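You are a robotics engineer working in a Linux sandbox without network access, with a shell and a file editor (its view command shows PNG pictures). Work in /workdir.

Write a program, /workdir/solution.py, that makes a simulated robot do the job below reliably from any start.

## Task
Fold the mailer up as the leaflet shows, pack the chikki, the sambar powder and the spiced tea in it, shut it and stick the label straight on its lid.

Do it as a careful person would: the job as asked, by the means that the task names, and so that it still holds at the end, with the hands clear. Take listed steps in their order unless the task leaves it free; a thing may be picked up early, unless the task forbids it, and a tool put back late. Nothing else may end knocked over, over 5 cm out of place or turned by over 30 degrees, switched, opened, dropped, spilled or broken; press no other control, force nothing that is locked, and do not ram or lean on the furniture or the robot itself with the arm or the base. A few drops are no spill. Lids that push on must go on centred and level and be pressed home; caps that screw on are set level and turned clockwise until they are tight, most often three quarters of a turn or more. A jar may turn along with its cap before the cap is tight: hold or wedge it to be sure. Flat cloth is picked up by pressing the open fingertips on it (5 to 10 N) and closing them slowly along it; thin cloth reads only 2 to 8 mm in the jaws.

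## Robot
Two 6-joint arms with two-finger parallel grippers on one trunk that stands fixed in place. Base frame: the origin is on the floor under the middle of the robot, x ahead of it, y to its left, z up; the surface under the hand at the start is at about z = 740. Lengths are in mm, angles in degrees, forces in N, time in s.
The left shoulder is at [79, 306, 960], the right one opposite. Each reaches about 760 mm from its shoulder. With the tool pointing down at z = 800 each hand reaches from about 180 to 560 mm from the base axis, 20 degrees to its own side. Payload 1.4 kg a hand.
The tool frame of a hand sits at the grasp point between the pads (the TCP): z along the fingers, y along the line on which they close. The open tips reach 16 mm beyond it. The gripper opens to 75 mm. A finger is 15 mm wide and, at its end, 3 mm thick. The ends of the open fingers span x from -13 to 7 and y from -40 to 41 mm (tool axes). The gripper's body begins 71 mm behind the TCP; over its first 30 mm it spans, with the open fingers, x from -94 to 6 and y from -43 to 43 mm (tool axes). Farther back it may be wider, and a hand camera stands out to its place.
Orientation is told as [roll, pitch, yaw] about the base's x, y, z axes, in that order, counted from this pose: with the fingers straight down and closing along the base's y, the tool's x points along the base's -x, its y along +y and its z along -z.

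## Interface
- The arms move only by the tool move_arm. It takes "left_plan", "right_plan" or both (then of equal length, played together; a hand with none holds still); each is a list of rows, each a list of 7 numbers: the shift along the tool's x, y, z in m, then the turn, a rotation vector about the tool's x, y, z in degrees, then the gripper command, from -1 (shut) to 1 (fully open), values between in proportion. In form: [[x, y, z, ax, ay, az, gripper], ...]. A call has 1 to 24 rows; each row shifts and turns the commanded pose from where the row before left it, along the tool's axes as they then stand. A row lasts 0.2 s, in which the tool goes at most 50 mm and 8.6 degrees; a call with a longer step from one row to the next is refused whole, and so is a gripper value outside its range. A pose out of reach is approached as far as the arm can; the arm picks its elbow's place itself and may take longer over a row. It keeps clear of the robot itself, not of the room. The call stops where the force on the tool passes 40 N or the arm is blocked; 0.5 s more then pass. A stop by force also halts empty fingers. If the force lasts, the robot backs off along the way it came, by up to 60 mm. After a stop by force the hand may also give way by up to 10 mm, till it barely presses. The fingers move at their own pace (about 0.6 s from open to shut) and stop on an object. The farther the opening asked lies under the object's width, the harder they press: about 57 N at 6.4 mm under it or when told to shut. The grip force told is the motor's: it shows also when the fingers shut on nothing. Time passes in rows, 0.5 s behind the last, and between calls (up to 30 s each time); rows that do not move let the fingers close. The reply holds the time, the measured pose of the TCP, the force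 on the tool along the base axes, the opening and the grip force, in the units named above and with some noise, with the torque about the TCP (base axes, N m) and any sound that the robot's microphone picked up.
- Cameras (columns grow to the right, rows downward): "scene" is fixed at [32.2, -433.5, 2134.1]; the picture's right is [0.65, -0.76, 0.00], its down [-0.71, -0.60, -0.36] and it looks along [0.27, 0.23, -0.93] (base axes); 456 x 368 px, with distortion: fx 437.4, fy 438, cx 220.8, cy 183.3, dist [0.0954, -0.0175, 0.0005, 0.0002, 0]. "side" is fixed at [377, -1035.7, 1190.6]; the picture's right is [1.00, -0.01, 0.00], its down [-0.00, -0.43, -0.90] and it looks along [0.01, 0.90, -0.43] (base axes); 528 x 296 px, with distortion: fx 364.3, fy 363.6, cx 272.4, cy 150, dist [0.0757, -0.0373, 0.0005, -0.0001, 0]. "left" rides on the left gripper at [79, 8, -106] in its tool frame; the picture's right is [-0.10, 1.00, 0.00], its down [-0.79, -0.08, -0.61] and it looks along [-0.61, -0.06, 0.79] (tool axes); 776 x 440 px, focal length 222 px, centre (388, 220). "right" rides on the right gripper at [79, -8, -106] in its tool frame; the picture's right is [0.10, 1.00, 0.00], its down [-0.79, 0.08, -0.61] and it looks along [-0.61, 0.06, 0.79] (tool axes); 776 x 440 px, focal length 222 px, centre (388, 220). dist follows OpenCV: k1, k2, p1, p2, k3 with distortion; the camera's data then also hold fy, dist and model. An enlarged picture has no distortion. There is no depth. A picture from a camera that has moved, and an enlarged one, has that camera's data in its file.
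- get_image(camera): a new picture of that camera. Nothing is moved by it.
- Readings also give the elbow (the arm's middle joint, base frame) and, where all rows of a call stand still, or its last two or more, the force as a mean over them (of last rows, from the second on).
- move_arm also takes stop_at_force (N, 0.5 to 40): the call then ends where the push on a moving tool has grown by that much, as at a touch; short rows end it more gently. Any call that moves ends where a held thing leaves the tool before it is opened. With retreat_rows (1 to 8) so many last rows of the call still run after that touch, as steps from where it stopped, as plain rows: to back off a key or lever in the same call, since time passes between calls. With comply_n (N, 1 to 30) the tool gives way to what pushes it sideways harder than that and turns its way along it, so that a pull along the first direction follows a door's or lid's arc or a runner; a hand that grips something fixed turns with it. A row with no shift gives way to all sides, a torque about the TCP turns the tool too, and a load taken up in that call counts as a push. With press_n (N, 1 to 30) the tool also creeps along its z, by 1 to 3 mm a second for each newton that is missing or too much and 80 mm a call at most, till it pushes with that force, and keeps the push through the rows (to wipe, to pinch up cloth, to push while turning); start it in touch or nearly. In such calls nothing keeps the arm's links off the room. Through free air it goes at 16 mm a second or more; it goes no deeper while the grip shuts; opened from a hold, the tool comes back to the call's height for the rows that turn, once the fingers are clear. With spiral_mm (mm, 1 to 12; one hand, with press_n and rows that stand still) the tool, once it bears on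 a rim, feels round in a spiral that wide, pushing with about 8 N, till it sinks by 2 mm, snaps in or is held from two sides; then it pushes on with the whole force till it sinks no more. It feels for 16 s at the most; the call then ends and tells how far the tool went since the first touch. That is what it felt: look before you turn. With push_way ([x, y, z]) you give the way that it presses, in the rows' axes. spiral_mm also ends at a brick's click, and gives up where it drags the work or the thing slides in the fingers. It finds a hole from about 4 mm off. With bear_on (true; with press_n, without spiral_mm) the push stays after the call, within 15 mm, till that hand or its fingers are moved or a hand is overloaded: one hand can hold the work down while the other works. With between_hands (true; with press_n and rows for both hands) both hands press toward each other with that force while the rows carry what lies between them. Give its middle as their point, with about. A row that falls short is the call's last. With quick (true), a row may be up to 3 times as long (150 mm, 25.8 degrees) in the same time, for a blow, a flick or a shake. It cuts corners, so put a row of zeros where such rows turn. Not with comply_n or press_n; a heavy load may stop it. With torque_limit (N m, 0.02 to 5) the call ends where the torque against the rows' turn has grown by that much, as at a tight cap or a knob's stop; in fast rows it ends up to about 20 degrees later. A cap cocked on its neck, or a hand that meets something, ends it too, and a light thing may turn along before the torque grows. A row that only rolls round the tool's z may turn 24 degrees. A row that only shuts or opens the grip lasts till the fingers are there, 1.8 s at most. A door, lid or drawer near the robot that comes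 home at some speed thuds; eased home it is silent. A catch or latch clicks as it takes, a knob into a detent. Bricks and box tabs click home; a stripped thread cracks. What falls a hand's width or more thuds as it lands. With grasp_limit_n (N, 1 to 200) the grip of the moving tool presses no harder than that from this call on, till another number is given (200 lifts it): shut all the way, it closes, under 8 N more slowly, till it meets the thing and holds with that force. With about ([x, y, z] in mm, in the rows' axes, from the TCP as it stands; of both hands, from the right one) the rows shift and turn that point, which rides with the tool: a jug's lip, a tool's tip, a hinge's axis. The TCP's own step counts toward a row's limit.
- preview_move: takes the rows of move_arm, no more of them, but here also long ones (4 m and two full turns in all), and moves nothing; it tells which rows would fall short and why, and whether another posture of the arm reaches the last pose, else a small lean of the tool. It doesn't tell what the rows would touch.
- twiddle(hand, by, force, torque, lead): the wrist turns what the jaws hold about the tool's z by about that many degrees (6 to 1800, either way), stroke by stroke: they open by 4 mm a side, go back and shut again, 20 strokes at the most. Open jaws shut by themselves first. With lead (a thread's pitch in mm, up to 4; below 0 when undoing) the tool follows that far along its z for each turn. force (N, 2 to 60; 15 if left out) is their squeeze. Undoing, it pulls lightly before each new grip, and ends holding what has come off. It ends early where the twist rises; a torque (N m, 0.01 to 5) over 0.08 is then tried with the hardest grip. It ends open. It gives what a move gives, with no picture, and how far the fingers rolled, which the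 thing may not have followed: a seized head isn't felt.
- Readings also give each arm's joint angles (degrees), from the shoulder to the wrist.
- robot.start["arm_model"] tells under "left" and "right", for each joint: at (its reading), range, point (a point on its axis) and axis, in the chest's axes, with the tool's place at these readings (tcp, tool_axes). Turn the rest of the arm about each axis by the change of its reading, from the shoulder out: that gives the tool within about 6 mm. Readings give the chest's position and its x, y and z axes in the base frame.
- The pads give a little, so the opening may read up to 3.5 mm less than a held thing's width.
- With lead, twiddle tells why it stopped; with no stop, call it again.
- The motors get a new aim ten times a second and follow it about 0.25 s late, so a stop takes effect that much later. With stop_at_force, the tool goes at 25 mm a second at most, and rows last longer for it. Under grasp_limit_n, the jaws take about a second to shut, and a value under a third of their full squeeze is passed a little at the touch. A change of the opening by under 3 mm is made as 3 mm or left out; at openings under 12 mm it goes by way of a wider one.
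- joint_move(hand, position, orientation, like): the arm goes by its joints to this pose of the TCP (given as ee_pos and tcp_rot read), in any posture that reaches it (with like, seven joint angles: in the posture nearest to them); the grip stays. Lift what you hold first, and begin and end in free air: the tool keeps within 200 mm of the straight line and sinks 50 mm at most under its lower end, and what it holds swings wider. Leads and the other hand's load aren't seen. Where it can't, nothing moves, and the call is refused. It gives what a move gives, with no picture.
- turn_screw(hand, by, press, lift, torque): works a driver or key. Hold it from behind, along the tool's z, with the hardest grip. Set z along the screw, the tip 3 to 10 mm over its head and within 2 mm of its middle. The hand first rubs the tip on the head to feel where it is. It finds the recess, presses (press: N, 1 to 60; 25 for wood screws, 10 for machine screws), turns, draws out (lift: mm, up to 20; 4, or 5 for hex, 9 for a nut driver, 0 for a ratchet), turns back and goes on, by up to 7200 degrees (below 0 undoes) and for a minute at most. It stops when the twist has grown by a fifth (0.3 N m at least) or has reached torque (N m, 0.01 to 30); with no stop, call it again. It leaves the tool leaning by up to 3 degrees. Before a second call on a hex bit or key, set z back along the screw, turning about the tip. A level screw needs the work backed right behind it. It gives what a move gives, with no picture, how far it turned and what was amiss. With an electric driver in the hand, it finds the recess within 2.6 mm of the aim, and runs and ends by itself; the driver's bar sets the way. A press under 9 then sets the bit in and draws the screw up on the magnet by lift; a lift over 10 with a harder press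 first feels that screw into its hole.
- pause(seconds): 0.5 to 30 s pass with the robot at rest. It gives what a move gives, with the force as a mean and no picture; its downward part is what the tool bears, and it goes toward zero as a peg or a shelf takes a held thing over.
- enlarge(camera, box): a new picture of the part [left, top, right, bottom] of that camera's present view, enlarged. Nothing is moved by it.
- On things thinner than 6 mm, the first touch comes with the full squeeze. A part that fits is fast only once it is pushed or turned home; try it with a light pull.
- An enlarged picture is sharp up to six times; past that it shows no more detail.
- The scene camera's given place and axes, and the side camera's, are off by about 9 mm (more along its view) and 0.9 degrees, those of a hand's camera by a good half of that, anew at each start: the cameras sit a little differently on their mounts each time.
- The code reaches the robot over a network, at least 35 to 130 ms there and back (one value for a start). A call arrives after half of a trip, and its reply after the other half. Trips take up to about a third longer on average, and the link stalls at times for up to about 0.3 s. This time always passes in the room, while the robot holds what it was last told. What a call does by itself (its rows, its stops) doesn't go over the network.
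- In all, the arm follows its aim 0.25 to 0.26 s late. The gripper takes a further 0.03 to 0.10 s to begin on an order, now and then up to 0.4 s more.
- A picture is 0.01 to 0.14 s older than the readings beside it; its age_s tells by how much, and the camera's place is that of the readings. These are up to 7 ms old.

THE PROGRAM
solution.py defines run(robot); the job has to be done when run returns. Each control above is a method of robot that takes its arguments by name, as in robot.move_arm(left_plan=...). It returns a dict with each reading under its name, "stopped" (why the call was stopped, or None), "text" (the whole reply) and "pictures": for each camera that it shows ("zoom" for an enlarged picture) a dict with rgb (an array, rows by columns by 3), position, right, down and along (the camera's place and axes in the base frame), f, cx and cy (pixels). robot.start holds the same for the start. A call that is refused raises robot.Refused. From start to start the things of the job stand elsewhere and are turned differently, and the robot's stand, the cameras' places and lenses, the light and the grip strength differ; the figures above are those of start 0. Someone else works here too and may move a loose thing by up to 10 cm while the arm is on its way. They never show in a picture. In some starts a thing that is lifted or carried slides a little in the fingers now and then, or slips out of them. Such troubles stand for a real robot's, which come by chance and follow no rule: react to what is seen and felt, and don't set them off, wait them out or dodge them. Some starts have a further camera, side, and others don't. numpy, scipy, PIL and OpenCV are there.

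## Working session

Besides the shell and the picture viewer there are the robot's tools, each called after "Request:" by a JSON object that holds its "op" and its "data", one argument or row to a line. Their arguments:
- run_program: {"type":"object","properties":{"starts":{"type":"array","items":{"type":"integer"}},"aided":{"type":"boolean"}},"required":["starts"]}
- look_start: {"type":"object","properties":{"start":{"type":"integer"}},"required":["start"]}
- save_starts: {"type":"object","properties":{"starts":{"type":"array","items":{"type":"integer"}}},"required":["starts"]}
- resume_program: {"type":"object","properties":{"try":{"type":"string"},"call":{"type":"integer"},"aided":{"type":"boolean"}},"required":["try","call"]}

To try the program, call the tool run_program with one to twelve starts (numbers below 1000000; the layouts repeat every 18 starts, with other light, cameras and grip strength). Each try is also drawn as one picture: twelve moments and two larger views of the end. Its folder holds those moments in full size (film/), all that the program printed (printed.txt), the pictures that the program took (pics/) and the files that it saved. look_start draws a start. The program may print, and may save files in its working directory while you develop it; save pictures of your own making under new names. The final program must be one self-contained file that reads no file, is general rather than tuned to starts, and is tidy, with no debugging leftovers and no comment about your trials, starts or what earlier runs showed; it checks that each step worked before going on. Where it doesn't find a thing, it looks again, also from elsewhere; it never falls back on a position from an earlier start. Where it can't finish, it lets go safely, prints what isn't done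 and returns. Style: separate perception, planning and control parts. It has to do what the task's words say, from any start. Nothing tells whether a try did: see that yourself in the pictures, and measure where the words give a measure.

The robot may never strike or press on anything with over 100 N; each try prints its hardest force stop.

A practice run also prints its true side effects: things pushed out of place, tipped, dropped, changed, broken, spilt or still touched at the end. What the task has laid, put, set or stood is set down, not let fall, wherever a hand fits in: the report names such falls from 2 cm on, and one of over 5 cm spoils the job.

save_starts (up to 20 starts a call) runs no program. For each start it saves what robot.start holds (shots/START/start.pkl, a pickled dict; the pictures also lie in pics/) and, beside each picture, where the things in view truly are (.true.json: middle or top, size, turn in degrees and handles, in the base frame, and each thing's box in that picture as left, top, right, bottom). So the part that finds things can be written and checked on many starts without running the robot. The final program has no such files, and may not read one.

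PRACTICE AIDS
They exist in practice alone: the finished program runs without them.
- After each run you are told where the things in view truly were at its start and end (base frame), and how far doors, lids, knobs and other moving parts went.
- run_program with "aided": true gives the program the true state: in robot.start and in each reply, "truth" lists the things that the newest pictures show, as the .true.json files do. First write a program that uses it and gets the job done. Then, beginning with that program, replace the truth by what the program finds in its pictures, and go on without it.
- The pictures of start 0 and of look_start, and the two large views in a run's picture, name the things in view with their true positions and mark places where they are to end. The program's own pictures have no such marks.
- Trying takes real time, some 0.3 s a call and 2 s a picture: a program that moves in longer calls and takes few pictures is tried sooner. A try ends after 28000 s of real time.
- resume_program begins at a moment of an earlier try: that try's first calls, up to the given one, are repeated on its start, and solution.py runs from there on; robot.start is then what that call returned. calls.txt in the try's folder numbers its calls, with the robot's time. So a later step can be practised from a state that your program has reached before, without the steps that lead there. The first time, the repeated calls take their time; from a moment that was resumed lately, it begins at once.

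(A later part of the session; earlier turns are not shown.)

View /workdir/viz/m.png

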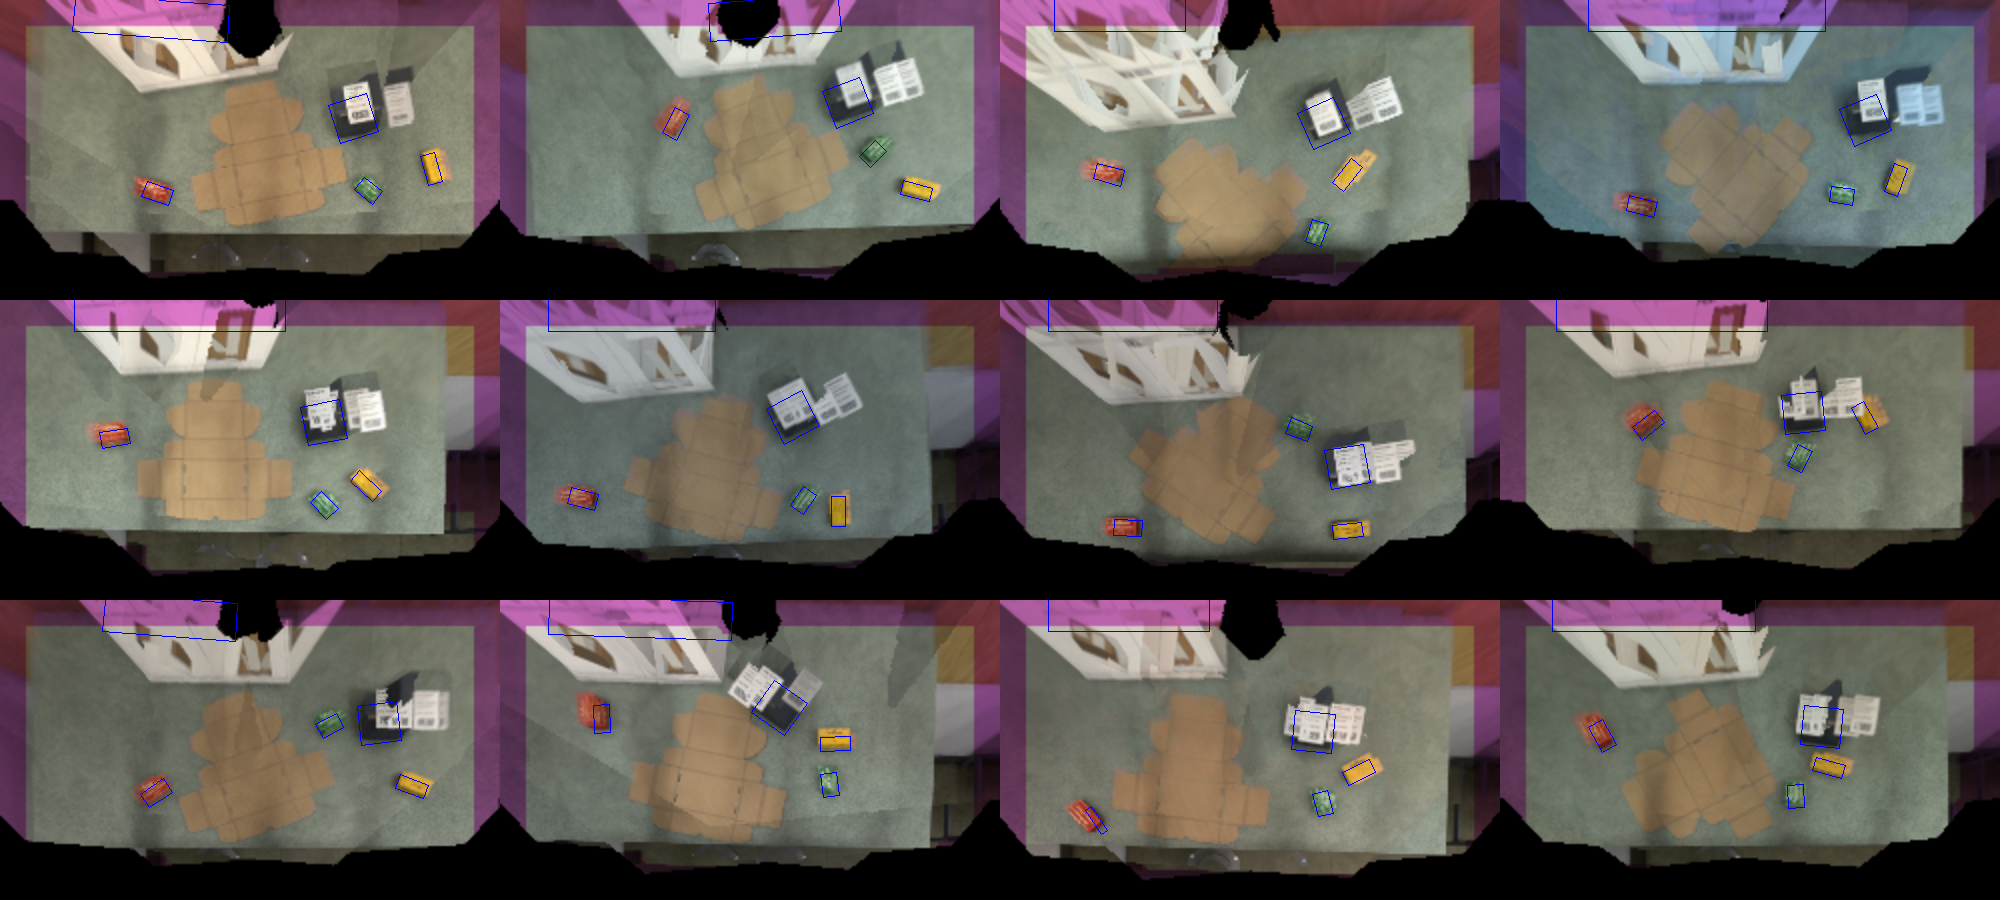

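```bash
cd /workdir && ls parts dev && wc -l parts/* dev/h.py dev/ops.py dev/off.py && cat parts/10_geometry* parts/15_mailer* parts/20_kinematics*
```

```text
dev:
base0.py
cal1.py
cal2.py
cal3.py
cal4.py
e1.py
e2.py
exp_common.py
h.py
kin.py
lag.py
last.sh
mk.sh
mkstart.py
off.py
ops.py
ops_old.py
p1.py
p2.py
p3.py
p4.py
s10.py
state.py
stiff.py
t1.py
t10.py
t11.py
t12.py
t2.py
t3.py
t4.py
t5.py
t6.py
t7.py
t8.py
t9.py
truth.py
viz.py

parts:
10_geometry.py
15_mailer.py
20_kinematics.py
25_shapes.py
30_camera.py
32_sketch.py
34_belief.py
36_things.py
40_room.py
50_control.py
   113 parts/10_geometry.py
    77 parts/15_mailer.py
   113 parts/20_kinematics.py
    49 parts/25_shapes.py
   104 parts/30_camera.py
   101 parts/32_sketch.py
   171 parts/34_belief.py
   168 parts/36_things.py
   160 parts/40_room.py
   151 parts/50_control.py
   182 dev/h.py
   545 dev/ops.py
    25 dev/off.py
  1959 total
import itertools

import cv2
import numpy as np

# ============================================================================
# Geometry: poses are 4 x 4 matrices, lengths mm, angles degrees
# ============================================================================

EX, EY, EZ = np.eye(3)
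FINGERS_DOWN = np.diag([-1.0, 1.0, -1.0])


def vec(*values):
    return np.array(values, float)


def unit(v):
    return v / np.linalg.norm(v)


def cross(a, b):
    return vec(a[1] * b[2] - a[2] * b[1], a[2] * b[0] - a[0] * b[2], a[0] * b[1] - a[1] * b[0])


def sind(angle):
    return np.sin(np.radians(angle))


def cosd(angle):
    return np.cos(np.radians(angle))


def wrap(angle, period=360.0):
    return (angle + period / 2) % period - period / 2


def rot(turn):
    """Rotation matrix of a rotation vector."""
    return cv2.Rodrigues(np.radians(np.asarray(turn, float)))[0]


def turn_of(rotation):
    """Rotation vector of a rotation matrix."""
    skew = vec(rotation[2, 1] - rotation[1, 2], rotation[0, 2] - rotation[2, 0], rotation[1, 0] - rotation[0, 1]) / 2
    sine, cosine = np.linalg.norm(skew), (np.trace(rotation) - 1) / 2
    if cosine < -0.99:
        return np.degrees(cv2.Rodrigues(np.ascontiguousarray(rotation))[0].ravel())
    return np.degrees(skew * (np.arctan2(sine, cosine) / sine if sine > 1e-9 else 1.0))


def pose(position=(0, 0, 0), rotation=np.eye(3)):
    result = np.zeros(rotation.shape[:-2] + (4, 4))
    result[..., :3, :3], result[..., :3, 3], result[..., 3, 3] = rotation, position, 1
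    return result


def nudge(six):
    """Pose of a shift and a rotation vector."""
    return pose(six[:3], rot(six[3:6]))


def inverse(frame):
    return pose(-frame[:3, 3] @ frame[:3, :3], frame[:3, :3].T)


def apply(frame, points):
    return np.asarray(points, float) @ frame[:3, :3].T + frame[:3, 3]


def turned(point, turn):
    """Pose that turns about an axis through a point."""
    rotation = rot(turn)
    return pose(point - rotation @ point, rotation)


def difference(a, b):
    """Shift and turn from pose a to pose b, along a's axes."""
    step = inverse(a) @ b
    return np.r_[step[:3, 3], turn_of(step[:3, :3])]


def blend(a, b, part):
    return a @ nudge(difference(a, b) * part)


def shifted(frame, shift):
    return pose(shift) @ frame


def heading(direction):
    return np.degrees(np.arctan2(direction[1], direction[0]))


def dot(a, b):
    return (a * b).sum(-1)


def units(vectors):
    return vectors / (np.linalg.norm(vectors, axis=-1, keepdims=True) + 1e-9)


def step(value, low, high):
    return np.clip((value - low) / (high - low), 0, 1)


def tool_axes(pointing, closing):
    """The tool's rotation with the fingers pointing one way and closing as nearly along another as can be."""
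    z = unit(np.array(pointing, float))
    y = unit(closing - z * (z @ closing))
    return np.stack([cross(y, z), y, z], 1)


# ============================================================================
# The mailer: x along its length, y toward the lid, z up from the table
# ============================================================================

CARD = 3.0
SIDES = (1, -1)


class Panel:
    """A panel of the flat blank: its parent, a point of its crease, the way out from there, and its outline."""

    def __init__(self, parent, crease, out, outline):
        self.parent, self.crease, self.out = parent, vec(*crease, CARD / 2), vec(*out, 0)
        self.axis, self.outline = cross(self.out, EZ), np.array(outline, float)

    def bend(self, angle):
        return turned(self.crease, self.axis * angle)


def mirrored(half, axis):
    """An outline from one half of it."""
    flip = vec(-1, 1) if axis == 0 else vec(1, -1)
    return list(half) + [point * flip for point in np.array(half, float)[::-1]]


def make_panels():
    notch = [(11 * cosd(a), -121.3 + 11 * sind(a)) for a in (0, 36, 72)]
    corner = [(60.3 + 22 * cosd(a), 271.8 + 22 * sind(a)) for a in (0, 30, 60, 90)]
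    ear = np.array([(94.8, 62), (146, 62), (150, 66), (150, 103.5), (125, 117.7), (94.8, 120)])
    wing = np.array([(87, 124), (103.5, 129.7), (114, 137), (125, 149.5), (135, 163), (140.8, 173.5), (140.8, 211.5),
                     (87, 230.5)])
    panels = {
        "base": Panel(None, (0, 59), (0, -1), mirrored([(98.2, -59), (98.2, 59)], 0)),
        "front": Panel("base", (0, -59), (0, -1), mirrored([(94.8, -59), (94.8, -121.3)] + notch, 0)),
        "back": Panel("base", (0, 59), (0, 1), mirrored([(94.8, 59), (94.8, 121.7)], 0)),
        "lid": Panel("back", (0, 121.7), (0, 1), mirrored([(87, 121.7), (87, 236.6)], 0)),
        "flap": Panel("lid", (0, 236.6), (0, 1), mirrored([(82.3, 236.6)] + corner, 0)),
    }
    for s in SIDES:
        def strip(parent, half):
            return Panel(parent, (s * half[0][0], 0), (s, 0), mirrored([(s * x, y) for x, y in half], 1))

        panels["front ear", s] = Panel("front", (s * 94.8, -91), (s, 0), ear * (s, -1))
        panels["back ear", s] = Panel("back", (s * 94.8, 91), (s, 0), ear * (s, 1))
        panels["wing", s] = Panel("lid", (s * 87, 177), (s, 0), wing * (s, 1))
        panels["outer", s] = strip("base", [(98.2, 60.3), (161.2, 60.3)])
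        panels["top", s] = strip(("outer", s), [(161.2, 56.4), (168.1, 56.4)])
        panels["inner", s] = strip(("top", s), [(168.1, 56.2), (229.5, 52.5), (229.5, 42), (232, 42), (232, 20),
                                                (229.5, 20)])
    return panels


PANELS = make_panels()
NAMES = list(PANELS)
SLOTS = [np.array([(89.3, 19), (94.5, 19), (94.5, 43), (89.3, 43)]) * (s, t) for s in SIDES for t in SIDES]


def placed(name, angles):
    """The pose that takes a panel from the flat blank to where these crease angles put it.

    The base has an angle, too: the weight of the lid can tip it up about its back crease.
    """
    panel = PANELS[name]
    bend = panel.bend(angles.get(name, 0.0))
    return bend if panel.parent is None else placed(panel.parent, angles) @ bend


def all_placed(angles):
    frames = {None: np.eye(4)}
    for name, panel in PANELS.items():
        frames[name] = frames[panel.parent] @ panel.bend(angles.get(name, 0.0))
    return np.array([frames[name] for name in NAMES])


def hangs_on(name, other):
    return name is not None and (name == other or hangs_on(PANELS[name].parent, other))

# ============================================================================
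# The arms' kinematics
# ============================================================================

class Linkage:
    """Closed-form kinematics of one arm, with its measures from the robot's arm model.

    The six angles are: swing, shoulder, elbow, wrist pitch, wrist yaw, roll.
    """

    LIMITS = np.array([[-140, 140], [-88, 118], [2, 175], [-88, 88], [-88, 88], [-118, 118]], float)

    def __init__(self, model, chest):
        used = [i for i, (low, high) in enumerate(model["range"]) if high > low]
        point, axis = np.array(model["point"])[used] + chest, np.array(model["axis"])[used]
        tcp, (tool_x, _, tool_z) = np.array(model["tcp"]) + chest, np.array(model["tool_axes"])
        self.foot = vec(point[0, 0], point[0, 1], point[1, 2])
        self.offset = np.linalg.norm(point[1, :2] - point[0, :2])
        self.upper = np.linalg.norm(point[2] - point[1])
        self.fore = np.linalg.norm(point[3] - point[2])
        bend = np.arccos(unit(point[2] - point[1]) @ unit(point[3] - point[2]))
        self.crank = model["at"][used[2]] - np.degrees(bend)
        wrist = point[4] - axis[4] * ((point[4] - point[3]) @ axis[4])
        self.wrist = np.linalg.norm(wrist - point[3])
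        self.tool = vec((tcp - wrist) @ tool_x, 0, (tcp - wrist) @ tool_z)

    def chain(self, q):
        """For one posture or many: the TCP's pose, and a point and the axis of each joint."""
        swing, shoulder_angle, elbow_angle, pitch, yaw, roll = q.T[..., None]
        out, side = EX * cosd(swing) + EY * sind(swing), EY * cosd(swing) - EX * sind(swing)
        fore, pitch = shoulder_angle + elbow_angle - self.crank, shoulder_angle + elbow_angle + pitch - 90
        ahead, above = out * cosd(pitch) - EZ * sind(pitch), out * sind(pitch) + EZ * cosd(pitch)
        shoulder = self.foot + self.offset * out
        elbow = shoulder + self.upper * (out * sind(shoulder_angle) + EZ * cosd(shoulder_angle))
        knuckle = elbow + self.fore * (out * sind(fore) + EZ * cosd(fore))
        wrist = knuckle + self.wrist * ahead
        z, across = ahead * cosd(yaw) + side * sind(yaw), side * cosd(yaw) - ahead * sind(yaw)
        axes = np.stack([across * sind(roll) - above * cosd(roll), across * cosd(roll) + above * sind(roll), z], -1)
        points = np.stack([self.foot + 0 * out, shoulder, elbow, knuckle, wrist, wrist], -2)
        return pose(wrist + axes @ self.tool, axes), points, np.stack([EZ + 0 * out, side, side, side, above, z], -2)

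    def forward(self, q):
        return self.chain(q)[0]

    def solve(self, tcp):
        """For one pose or many: the joint angles, and how far the arm is from being stretched out."""
        x, y, z, place = (tcp[..., :3, column] for column in range(4))
        reach = (place - tcp[..., :3, :3] @ self.tool - self.foot).T
        swing = heading(reach)
        out = np.multiply.outer(cosd(swing), EX) + np.multiply.outer(sind(swing), EY)
        pitch = heading((dot(z, out), -z[..., 2]))
        above = (out.T * sind(pitch)).T + np.multiply.outer(cosd(pitch), EZ)
        u = np.hypot(reach[0], reach[1]) - self.offset - self.wrist * cosd(pitch)
        v = reach[2] + self.wrist * sind(pitch)
        cosine = (u * u + v * v - self.upper ** 2 - self.fore ** 2) / (2 * self.upper * self.fore)
        bend = np.degrees(np.arccos(np.clip(cosine, -1, 1)))
        shoulder = heading((v, u)) - heading((self.upper + self.fore * cosd(bend), self.fore * sind(bend)))
        elbow = bend + self.crank
        yaw = np.degrees(np.arcsin(np.clip(z[..., 1] * cosd(swing) - z[..., 0] * sind(swing), -1, 1)))
        roll = heading((-dot(x, above), dot(y, above)))
        q = np.stack([swing, shoulder, elbow, pitch + 90 - shoulder - elbow, yaw, roll], -1)
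        return q, self.upper + self.fore - np.hypot(u, v)


class Errors:
    """How an arm and its camera truly differ from their readings."""

    # joint zeros, the foot's pose, sag per metre of lever, the camera's pose on the hand, the last posture's own part
    SPREAD = np.r_[1, 1, 1, 2.5, 2.5, 3, [4] * 3, [0.7] * 3, [1.5] * 4, [6] * 3, [0.6] * 3, [0.25] * 3, [0.6] * 3]
    LOCAL = slice(22, 28)

    def __init__(self, linkage, mount):
        self.linkage, self.mount, self.values = linkage, mount, np.zeros(len(self.SPREAD))
        self.posture = np.zeros(6)

    def likeness(self, q):
        """How much of what was seen at the last posture holds at this one."""
        return np.exp(-((q - self.posture) ** 2).sum(-1) / (2 * 45 ** 2))

    def joint_error(self, q):
        tcp, points, axes = self.linkage.chain(q)
        lever = (tcp[..., :3, :] @ vec(-40, 0, -110, 1))[..., None, :] - points
        torque = (lever[..., 0] * axes[..., 1] - lever[..., 1] * axes[..., 0]) / 1000
        local = np.multiply.outer(self.likeness(q), self.values[self.LOCAL])
        return self.values[:6] + np.r_[0, self.values[12:16], 0] * torque + local

    def foot_error(self):
        return pose(self.values[6:9]) @ turned(self.linkage.foot, self.values[9:12])

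    def true_tcp(self, q):
        return self.foot_error() @ self.linkage.forward(q + self.joint_error(q))

    def true_mount(self):
        return pose(self.mount[:3, 3] + self.values[16:19], rot(self.values[19:22]) @ self.mount[:3, :3])

    def reading_for(self, tcp):
        """The joint readings at which the TCP truly has this pose, and their distance from a limit."""
        q, slack = self.linkage.solve(inverse(self.foot_error()) @ tcp)
        q = q - self.joint_error(q)
        limits = self.linkage.LIMITS
        return q, np.minimum(slack / 2 + 1, np.minimum(q - limits[:, 0], limits[:, 1] - q).min(-1))


def read_pose(position, angles):
    """Pose of a position and [roll, pitch, yaw] as the robot tells them."""
    return pose(position, rot(EZ * angles[2]) @ rot(EY * angles[1]) @ rot(EX * angles[0]) @ FINGERS_DOWN)


def told_angles(tcp):
    r = tcp[:3, :3] @ FINGERS_DOWN
    return [heading((r[2, 2], r[2, 1])), heading((np.hypot(r[0, 0], r[1, 0]), -r[2, 0])), heading(r[:, 0])]
```

```bash
cd /workdir && cat parts/25_shapes* parts/30_camera* 
```

```text
# ============================================================================
# The room that a hand takes up, as balls in its tool frame
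# ============================================================================

def make_hand_balls():
    """Rows of x, y, z, radius and the side (0 for the body) that a ball moves to as the jaws open."""
    balls = []
    for back in (2, 6, 11, 17, 24, 32, 41, 51, 62):
        radius = np.interp(back, (0, 20, 40, 55, 68), (3, 9, 15, 20, 25)) / 2
        heel = np.interp(back, (0, 20, 40, 55, 68), (-8, -23, -45, -68, -95))
        for x in np.linspace(7 - radius, heel + radius, 2 + int((7 - heel) / (2.2 * radius + 3))):
            balls += [(x, s * radius, 16 - back, radius, s) for s in SIDES]
    balls += [(x, y, -73, 13, 0) for x in (-7, -32, -57, -82) for y in (-37, -12, 12, 37)]
    balls += [(-44, 0, z, 33, 0) for z in (-105, -135, -165, -195)]
    balls += [(x, 0, z, 11, 0) for x, z in ((0, -125), (20, -128), (40, -131), (62, -131))]
    return np.array(balls + [(88, 0, -118, 22, 0)], float)


HAND_BALLS = make_hand_balls()
RADII = np.r_[HAND_BALLS[:, 3], 33, 33, 33, 42, 38, 36, 36, 36, 38, 45]
STOUT = RADII > 4


def hand_balls(gap):
    return HAND_BALLS[:, :3] + np.outer(HAND_BALLS[:, 4], EY) * gap / 2


def arm_balls(errors, q, gap):
    """For one posture or many: the centres of balls (of RADII) that cover a hand, its wrist and its forearm."""
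    tcp, points, axes = errors.linkage.chain(q + errors.joint_error(q))
    elbow, knuckle, wrist, above = points[..., 2, :], points[..., 3, :], points[..., 4, :], axes[..., 4, :]
    links = [wrist + above * 35, wrist + above * 65, (wrist + knuckle) / 2 + above * 45]
    links += [knuckle + (elbow - knuckle) * part for part in (0, 0.15, 0.3, 0.45, 0.6, 0.8, 1)]
    hand = hand_balls(gap) @ np.swapaxes(tcp[..., :3, :3], -1, -2) + tcp[..., None, :3, 3]
    return apply(errors.foot_error(), np.concatenate([hand, np.stack(links, -2)], -2))


def arm_distance(points, balls):
    """How far points lie from an arm in one posture or several; the slim ends of its fingers are left out."""
    centres, flat = balls[..., STOUT, :].reshape(-1, 3), points.reshape(-1, 3)
    least = np.full(len(flat), np.inf, np.float32)
    x, y, z = np.float32(flat.T)
    for (a, b, c), radius in zip(np.float32(centres), itertools.cycle(np.float32(RADII[STOUT]))):
        np.minimum(least, np.sqrt((x - a) ** 2 + (y - b) ** 2 + (z - c) ** 2) - radius, out=least)
    return least.reshape(points.shape[:-1])


def arm_gap(a, b):
    return (arm_distance(a, b) - RADII).min()

# ============================================================================
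# Perception: pictures
# ============================================================================

CARD_OVER_TABLE = np.exp(vec(0.3, 0.08, -0.11))


def camera_pose(picture):
    axes = np.stack([picture["right"], picture["down"], picture["along"]], 1)
    u, _, vt = np.linalg.svd(axes)
    return pose(picture["position"], u @ vt)


def tint(colours):
    logs = np.log(np.asarray(colours, np.float32) + 4)
    return logs[..., :2] - logs[..., 1:]


CARDWARD = unit(-np.diff(np.log(CARD_OVER_TABLE)))


class View:
    """One picture; points are given in its camera's frame."""

    def __init__(self, picture):
        self.rgb = cv2.GaussianBlur(picture["rgb"].astype(np.float32), (0, 0), 0.6)
        self.f, self.centre = picture["f"], vec(picture["cx"], picture["cy"]) - 0.5
        self.size = vec(*self.rgb.shape[1::-1])
        self.robot_depth = np.full(self.rgb.shape[:2], 1e4, np.float32)
        self.table = self.card = None

    def project(self, points):
        return points[..., :2] / np.maximum(points[..., 2:], 1) * self.f + self.centre

    def rays(self, pixels):
        return np.concatenate([(pixels - self.centre) / self.f, np.ones_like(pixels[..., :1])], -1)

    def at(self, pixels, image=None, how=cv2.INTER_LINEAR):
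        image = self.rgb if image is None else image
        grid = pixels.reshape(max(len(pixels), 1), -1, 2).astype(np.float32)
        found = cv2.remap(image, grid, None, how, borderMode=cv2.BORDER_REPLICATE) if pixels.size else np.zeros(0)
        return found.reshape(pixels.shape[:-1] + image.shape[2:])

    def hide(self, centres, radii):
        """Marks what these balls of the robot cover."""
        for index in np.argsort(-centres[:, 2]):
            centre, radius = centres[index], radii[index] + 2
            if centre[2] > radius + 15:
                pixel = self.project(centre)
                width = radius * self.f / centre[2]
                axes = int(width * np.linalg.norm(centre) / centre[2] + 2), int(width + 2)
                if np.abs(pixel).max() < 5000:
                    cv2.ellipse(self.robot_depth, (int(pixel[0]), int(pixel[1])), axes, heading(centre), 0, 360,
                                float(centre[2] - radius), -1)

    def shows(self, points, border=4):
        pixels = self.project(points)
        inside = (pixels > border).all(-1) & (pixels < self.size - 1 - border).all(-1) & (points[..., 2] > 25)
        return inside & (self.at(pixels, self.robot_depth, cv2.INTER_NEAREST) > points[..., 2])

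    def cardness(self, colours):
        """From 0 to 1: how much colours look like the card, lit or shaded."""
        off, way = tint(colours) - tint(self.card), CARDWARD
        along, across = off @ way, off @ vec(-way[1], way[0])
        return (step(along, -0.2, -0.09) * step(along, 0.6, 0.4) * step(np.abs(across), 0.26, 0.13)
                * step(colours.sum(-1) / self.card.sum(), 0.1, 0.25))

    def learn_table(self, colours):
        """Takes the table's colour from samples of which a good part show it, and guesses the card's from that."""
        brown = tint(colours) @ CARDWARD
        low, high = np.percentile(brown, (10, 45))
        self.table = np.median(colours[(brown >= low) & (brown <= high)], 0).astype(float)
        self.card = self.table * CARD_OVER_TABLE

    def learn_card(self, colours):
        """Takes the card's colour from samples that are mostly of card."""
        for _ in range(2):
            chosen = colours[self.cardness(colours) > 0.3]
            if len(chosen) > 20:
                bright = chosen.sum(1) >= np.percentile(chosen.sum(1), 40)
                self.card = np.median(chosen[bright], 0).astype(float)

    def edges(self, pixels, normals, reach, bare, count=4):
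        """Offsets and strengths of the places along each normal where card ends; bare: no card lies beyond."""
        offsets = np.arange(-2 * int(reach) - 6, 2 * int(reach) + 7) / 2
        line = pixels[:, None] + normals[:, None] * offsets[:, None]
        beside = (normals[:, ::-1] * (1.4, -1.4))[:, None]
        colours = (self.at(line - beside) + self.at(line) + self.at(line + beside)) / 3
        relative = colours / self.card
        shade, hue = relative.mean(-1), 1.5 * (relative[..., 0] - relative[..., 2])
        fall, change = shade[:, 3:-7] - shade[:, 7:-3], hue[:, 3:-7] - hue[:, 7:-3]
        size = np.hypot(fall, np.maximum(change, 0))
        before, middle, after = size[:, :-2], size[:, 1:-1], size[:, 2:]
        within, beyond = colours[:, 1:-11], colours[:, 11:-1]
        strength = ((middle > before) & (middle >= after)) * self.cardness(within)
        strength *= step(middle / (shade[:, 1:-11] + 0.3), 0.06, 0.22)
        unchanged = self.cardness(beyond) * step(fall[:, 1:-1] / (shade[:, 1:-11] + 0.3), 0.25, 0.05)
        strength *= 1 - unchanged * np.where(bare, 0.85, 0.3)[:, None]
        place = offsets[6:-6] + 0.25 * (after - before) / np.maximum(2 * middle - before - after, 1e-6).clip(
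            np.abs(after - before))
        best = np.argsort(-strength * (1 - 0.5 * np.abs(offsets[6:-6]) / reach), 1)[:, :count]
        return np.take_along_axis(place, best, 1), np.take_along_axis(strength, best, 1)
```

```bash
cd /workdir && cat parts/32_sketch* parts/34_belief*
```

```text
# ============================================================================
# Perception: the mailer as a camera would see it
# ============================================================================

class Blank:
    """The flat blank as a map of its panels, and points along its cut edges and creases."""

    CORNER, SCALE = vec(-240, -130), 4

    def __init__(self):
        self.map = np.full((430 * self.SCALE, 480 * self.SCALE), -1, np.int8)
        shapes = [(index, panel.outline) for index, panel in enumerate(PANELS.values())]
        for index, outline in shapes + [(-1, slot) for slot in SLOTS]:
            corners = np.round(((outline - self.CORNER) * self.SCALE - 0.5) * 8).astype(np.int32)
            cv2.fillPoly(self.map, [corners], index, shift=3)
        self.parent = np.array([NAMES.index(panel.parent or "base") for panel in PANELS.values()])
        self.lineage = np.array([[hangs_on(name, other) for other in NAMES] for name in NAMES])
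        rows = np.vstack([self.rim(index, outline) for index, outline in shapes + [(0, slot) for slot in SLOTS]])
        self.points, self.out = np.c_[rows[:, :2], np.zeros(len(rows))], np.c_[rows[:, 2:4], np.zeros(len(rows))]
        self.panel, self.crease = rows[:, 4].astype(int), rows[:, 5] > 0
        grid = np.mgrid[-235:240:12, -125:295:12].reshape(2, -1).T
        self.inside = np.c_[grid, np.full(len(grid), CARD / 2)][self.panel_at(grid) >= 0]

    def panel_at(self, points):
        cell = ((points[..., :2] - self.CORNER) * self.SCALE).clip(0, vec(*self.map.shape[::-1]) - 1).astype(int)
        return self.map[cell[..., 1], cell[..., 0]]

    def rim(self, index, outline):
        """Rows of x, y, the way out, the panel, and whether it is the panel's crease."""
        rows = []
        for a, b in zip(outline, np.roll(outline, -1, 0)):
            count = int(np.linalg.norm(b - a) / 5 + 0.4)
            for part in (np.arange(count) + 0.5) / max(count, 1):
                point, out = a + (b - a) * part, unit(b - a)[::-1] * (1, -1)
                if self.panel_at(point - 0.8 * out) != index:
                    out = -out
                beyond = self.panel_at(point + 0.8 * out)
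                if beyond < 0 or beyond == self.parent[index] != index:
                    rows.append((*point, *out, index, beyond >= 0))
        return np.array(rows, float)


BLANK = Blank()


def cast(frames, eye, rays):
    """For rays from an eye: how far along each the nearest panel lies, and which it is (-1: none)."""
    origins = np.einsum("pi,pij->pj", eye - frames[:, :3, 3], frames[:, :3, :3])
    ways = rays @ frames[:, :3, :3]
    face = np.where(origins[:, 2] > CARD / 2, CARD, 0)
    far = (face - origins[:, 2])[:, None] / (ways[..., 2] + 1e-9)
    hit = BLANK.panel_at(origins[:, None] + ways * far[..., None]) == np.arange(len(frames))[:, None]
    far = np.where(hit & (far > 0), far, np.inf)
    return far.min(0), np.where(np.isfinite(far.min(0)), far.argmin(0), -1)


class Sketch:
    """The edges of the mailer that a camera sees, and how they shift in its picture as the mailer changes."""

    def __init__(self, view, camera, angles, among=slice(None)):
        """camera: its pose in the mailer's frame."""
        self.view, frames, eye = view, all_placed(angles), camera[:3, 3]
        panel, crease = BLANK.panel[among], BLANK.crease[among]
        turn = frames[panel, :3, :3]
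        points = np.einsum("nij,nj->ni", turn, BLANK.points[among]) + frames[panel, :3, 3] + turn[..., 2] * CARD / 2
        out = np.einsum("nij,nj->ni", turn, BLANK.out[among])
        outward = units(np.cross(np.cross(turn[..., 2], out), points - eye))
        outward *= np.sign(dot(outward, out))[:, None]
        facing = turn[..., 2] * np.sign(dot(eye - points, turn[..., 2]))[:, None]
        points = points + np.where(crease[:, None], outward, facing) * CARD / 2
        onward = np.einsum("nij,nj->ni", frames[BLANK.parent[panel], :3, :3], BLANK.out[among])
        seen, slope = apply(inverse(camera), points), (outward @ camera[:3, :3])[:, :2]
        gain = view.f / np.maximum(seen[:, 2], 1) / (np.linalg.norm(slope, axis=1) + 1e-6)
        covered = [NAMES.index((ear, s)) for s in SIDES for ear in ("front ear", "back ear")
                   if angles["top", s] + angles["inner", s] > 160]
        keep = np.flatnonzero(view.shows(seen) & (~crease | (dot(onward, outward) < -0.1)) & ~np.isin(panel, covered))
        points, outward, gain = points[keep], outward[keep], gain[keep]
        aside = outward * (1.5 + 2 / gain)[:, None]
        far, hit = cast(frames, eye, np.vstack([points - aside, points + aside]) - eye)
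        (far_in, far_out), (hit_in, hit_out) = far.reshape(2, -1), hit.reshape(2, -1)
        near = 1 - 7 / np.linalg.norm(points - eye, axis=1)
        good = (hit_in >= 0) & ((hit_in == panel[keep]) | (far_in > near)) & (far_out > near)
        good &= ~crease[keep] | (hit_out < 0) | (far_out > 3 - 2 * near)
        keep, points, outward, gain = keep[good], points[good], outward[good], gain[good]
        self.panel, self.bare, self.gain = panel[keep], hit_out[good] < 0, gain
        self.pixels, self.normals = view.project(seen[keep]), units(slope[keep])
        creases = np.array([apply(frame, each.crease) for frame, each in zip(frames, PANELS.values())])
        axes = np.array([frame[:3, :3] @ each.axis for frame, each in zip(frames, PANELS.values())])
        moment = np.cross(points, outward)
        bends = (moment @ axes.T - outward @ np.cross(axes, creases).T) * BLANK.lineage[self.panel]
        self.slopes = np.c_[outward, np.radians(moment), np.radians(bends)] * gain[:, None]

    def edges(self, reach):
        return self.view.edges(self.pixels, self.normals, reach, self.bare)

    def matches(self, width=1.5):
        """From 0 to 1: how well each edge point meets an edge in the picture."""
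        offsets, strengths = self.edges(2 * width + 1)
        return (strengths * np.exp(-0.5 * (offsets / width) ** 2)).max(1, initial=0)


# ============================================================================
# Perception: what is known of the mailer and of the robot's own errors
# ============================================================================

class Belief:
    """A Kalman filter over the mailer's place, its crease angles and the errors of each camera's pose."""

    PLACE, FOLDS = slice(0, 4), slice(4, 4 + len(NAMES))

    def __init__(self, eyes):
        """eyes: for each camera an object with the values of its errors and their SPREAD."""
        spreads = [np.r_[100, 100, 6, 50, np.full(len(NAMES), 0.3)]] + [eye.SPREAD for eye in eyes]
        ends = np.cumsum([len(spread) for spread in spreads])
        self.values, self.covariance = np.zeros(ends[-1]), np.diag(np.concatenate(spreads) ** 2)
        self.values[2] = 740
        self.part = {eye: np.arange(first, last) for eye, first, last in zip(eyes, ends, ends[1:])}
        for eye, part in self.part.items():
            eye.values = self.values[part[0]:part[-1] + 1]

    @property
    def frame(self):
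        return pose(self.values[:3], rot(EZ * self.values[3]))

    @property
    def angles(self):
        return dict(zip(NAMES, self.values[self.FOLDS].tolist()))

    def index(self, name):
        return self.FOLDS.start + NAMES.index(name)

    def spread(self, name):
        return np.sqrt(self.covariance[self.index(name), self.index(name)])

    def assume(self, index, value, spread):
        self.values[index] = value
        self.covariance[index], self.covariance[:, index] = 0, 0
        self.covariance[index, index] = np.square(spread)

    def expect(self, name, angle, spread):
        self.assume(self.index(name), angle, spread)

    def loosen(self, shift=0.0, turn=0.0, folds=0.0):
        """Allows for what may have moved unseen."""
        added = np.r_[shift, shift, 0, turn, np.broadcast_to(folds, len(NAMES))] ** 2
        self.covariance[np.diag_indices(len(added))] += added

    def new_posture(self, errors, q):
        local, kept = self.part[errors][errors.LOCAL], 0.97 * errors.likeness(q)
        self.values[local] *= kept
        self.covariance[local] *= kept
        self.covariance[:, local] *= kept
        self.covariance[local, local] += (1 - kept ** 2) * errors.SPREAD[errors.LOCAL] ** 2
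        errors.posture = q

    def slopes(self, measure, indices):
        """How a function of the belief changes with each of these values."""
        start = measure()
        result = np.zeros((len(start), len(self.values)))
        for index in indices:
            self.values[index] += 0.01
            result[:, index] = (measure() - start) / 0.01
            self.values[index] -= 0.01
        return result

    def observe(self, measure, seen, noise, indices):
        """Takes in that a function of the belief was seen to have this value."""
        prior, information = self.values.copy(), np.diag(np.broadcast_to(noise, len(seen)) ** -2.0)
        for _ in range(3):
            slopes = self.slopes(measure, indices)
            across = self.covariance @ slopes.T
            surprise = seen - measure() + slopes @ (self.values - prior)
            self.values[:] = prior + across @ np.linalg.solve(slopes @ across + np.linalg.inv(information), surprise)
        self.settle(slopes, information)

    def settle(self, slopes, information):
        """Narrows the covariance by what a measurement told."""
        across = self.covariance @ slopes.T
        self.covariance -= across @ np.linalg.solve(np.eye(len(slopes)) + information @ slopes @ across,
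                                                    information @ across.T)
        self.covariance = (self.covariance + self.covariance.T) / 2


class Fit:
    """Bends the belief till its sketch of the mailer lies on the edges in one picture."""

    NOISE = 2.0  # pixels; well above the scatter, since neighbouring points err alike

    def __init__(self, belief, view, eye, camera):
        """camera: a function that gives the camera's pose in the base frame as now believed."""
        self.belief, self.view, self.camera = belief, view, camera
        self.prior = belief.values.copy()
        start = inverse(camera()) @ belief.frame
        rigid = belief.slopes(lambda: difference(start, inverse(camera()) @ belief.frame),
                              np.r_[0:4, belief.part[eye]])
        self.slopes = np.vstack([rigid, np.eye(len(self.prior))[belief.FOLDS]])
        self.across = belief.covariance @ self.slopes.T
        self.information = np.zeros((len(self.slopes),) * 2)

    def sketch(self, angles=None, among=slice(None)):
        return Sketch(self.view, inverse(self.belief.frame) @ self.camera(), angles or self.belief.angles, among)

    def learn_card(self):
        frames = all_placed(self.belief.angles)[BLANK.panel_at(BLANK.inside)]
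        points = np.einsum("nij,nj->ni", frames[:, :3, :3], BLANK.inside) + frames[:, :3, 3]
        seen = apply(inverse(self.camera()) @ self.belief.frame, points)
        self.view.learn_card(self.view.at(self.view.project(seen[self.view.shows(seen)])))

    def refine(self, width=1.0, rounds=8):
        """Draws each edge point to the edges near it, the likelier the harder, while the search narrows."""
        values, spread = self.belief.values, self.slopes @ self.across
        search, same = spread * width ** 2, np.eye(len(spread))
        for _ in range(rounds):
            sketch = self.sketch()
            if len(sketch.pixels) < 10:
                return
            slopes, start = sketch.slopes, self.slopes @ (values - self.prior)
            variance = np.minimum(dot(slopes @ search, slopes), 25 ** 2) + 0.6
            offsets, strengths = sketch.edges(min(2.5 * np.sqrt(variance.max()) + 2, 60))
            change = start
            for _ in range(3):
                misses = offsets - (slopes @ (change - start))[:, None]
                chances = strengths * np.exp(-0.5 * misses ** 2 / variance[:, None])
                total = chances.sum(1) + 1e-9
                targets = dot(chances, offsets) / total + slopes @ start
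                weights = total / (total + 0.15) * np.minimum(total, 1) ** 0.3 / (self.NOISE ** 2 + 2 * variance)
                self.information = slopes.T @ (slopes * weights[:, None])
                pull = np.linalg.solve(same + self.information @ spread, slopes.T @ (weights * targets))
                change = spread @ pull
            values[:] = self.prior + self.across @ pull
            search = 0.35 * search + 0.65 * width * np.linalg.solve(same + spread @ self.information, spread)

    def locate(self, yaws, reach):
        """Moves the believed mailer to where its outline best covers the card-coloured part of the table."""
        belief, cell = self.belief, 6
        frame, camera = belief.frame, self.camera()
        count = int(reach / cell) + 60
        ground = np.mgrid[-count:count + 1, -count:count + 1].transpose(1, 2, 0) * cell + frame[:2, 3]
        seen = apply(inverse(camera), np.dstack([ground, np.full(ground.shape[:2], frame[2, 3])]))
        evidence = (self.view.cardness(self.view.at(self.view.project(seen))) - 0.5) * self.view.shows(seen)
        frames, found = all_placed(belief.angles), []
        for yaw in yaws:
            shadow = np.zeros((121, 121), np.uint8)
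            for place, panel in zip(frames, PANELS.values()):
                corners = apply(pose(frame[:3, 3], rot(EZ * yaw)) @ place, np.insert(panel.outline, 2, CARD, 1))
                rays = corners - camera[:3, 3]
                cast_on = camera[:3, 3] + rays * (frame[2, 3] - camera[2, 3]) / np.minimum(rays[:, 2:], -20)
                cv2.fillPoly(shadow, [np.int32((cast_on - frame[:3, 3])[:, 1::-1] / cell + 60.5)], 1)
            pattern = 2 * np.float32(shadow) - cv2.dilate(shadow, np.ones((11, 11)))
            _, score, _, where = cv2.minMaxLoc(cv2.matchTemplate(np.float32(evidence), pattern, cv2.TM_CCORR))
            found.append((score, *ground[where[1] + 60, where[0] + 60], yaw))
        return max(found)[1:]

    def scan(self, name, candidates):
        """The crease angle among these at which most of the edges that it moves are met."""
        among = BLANK.lineage[BLANK.panel, NAMES.index(name)]
        scores = [(self.sketch({**self.belief.angles, name: angle}, among).matches(2.5) - 0.4).sum()
                  for angle in candidates]
        return candidates[int(np.argmax(scores))], max(scores)

    def quality(self):
        """The share of the edge points in view that meet an edge, and their number."""
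        matches = self.sketch().matches()
        return matches.sum() / (len(matches) + 5), len(matches)

    def accept(self):
        self.belief.settle(self.slopes, self.information)

    def reject(self):
        self.belief.values[:] = self.prior
```

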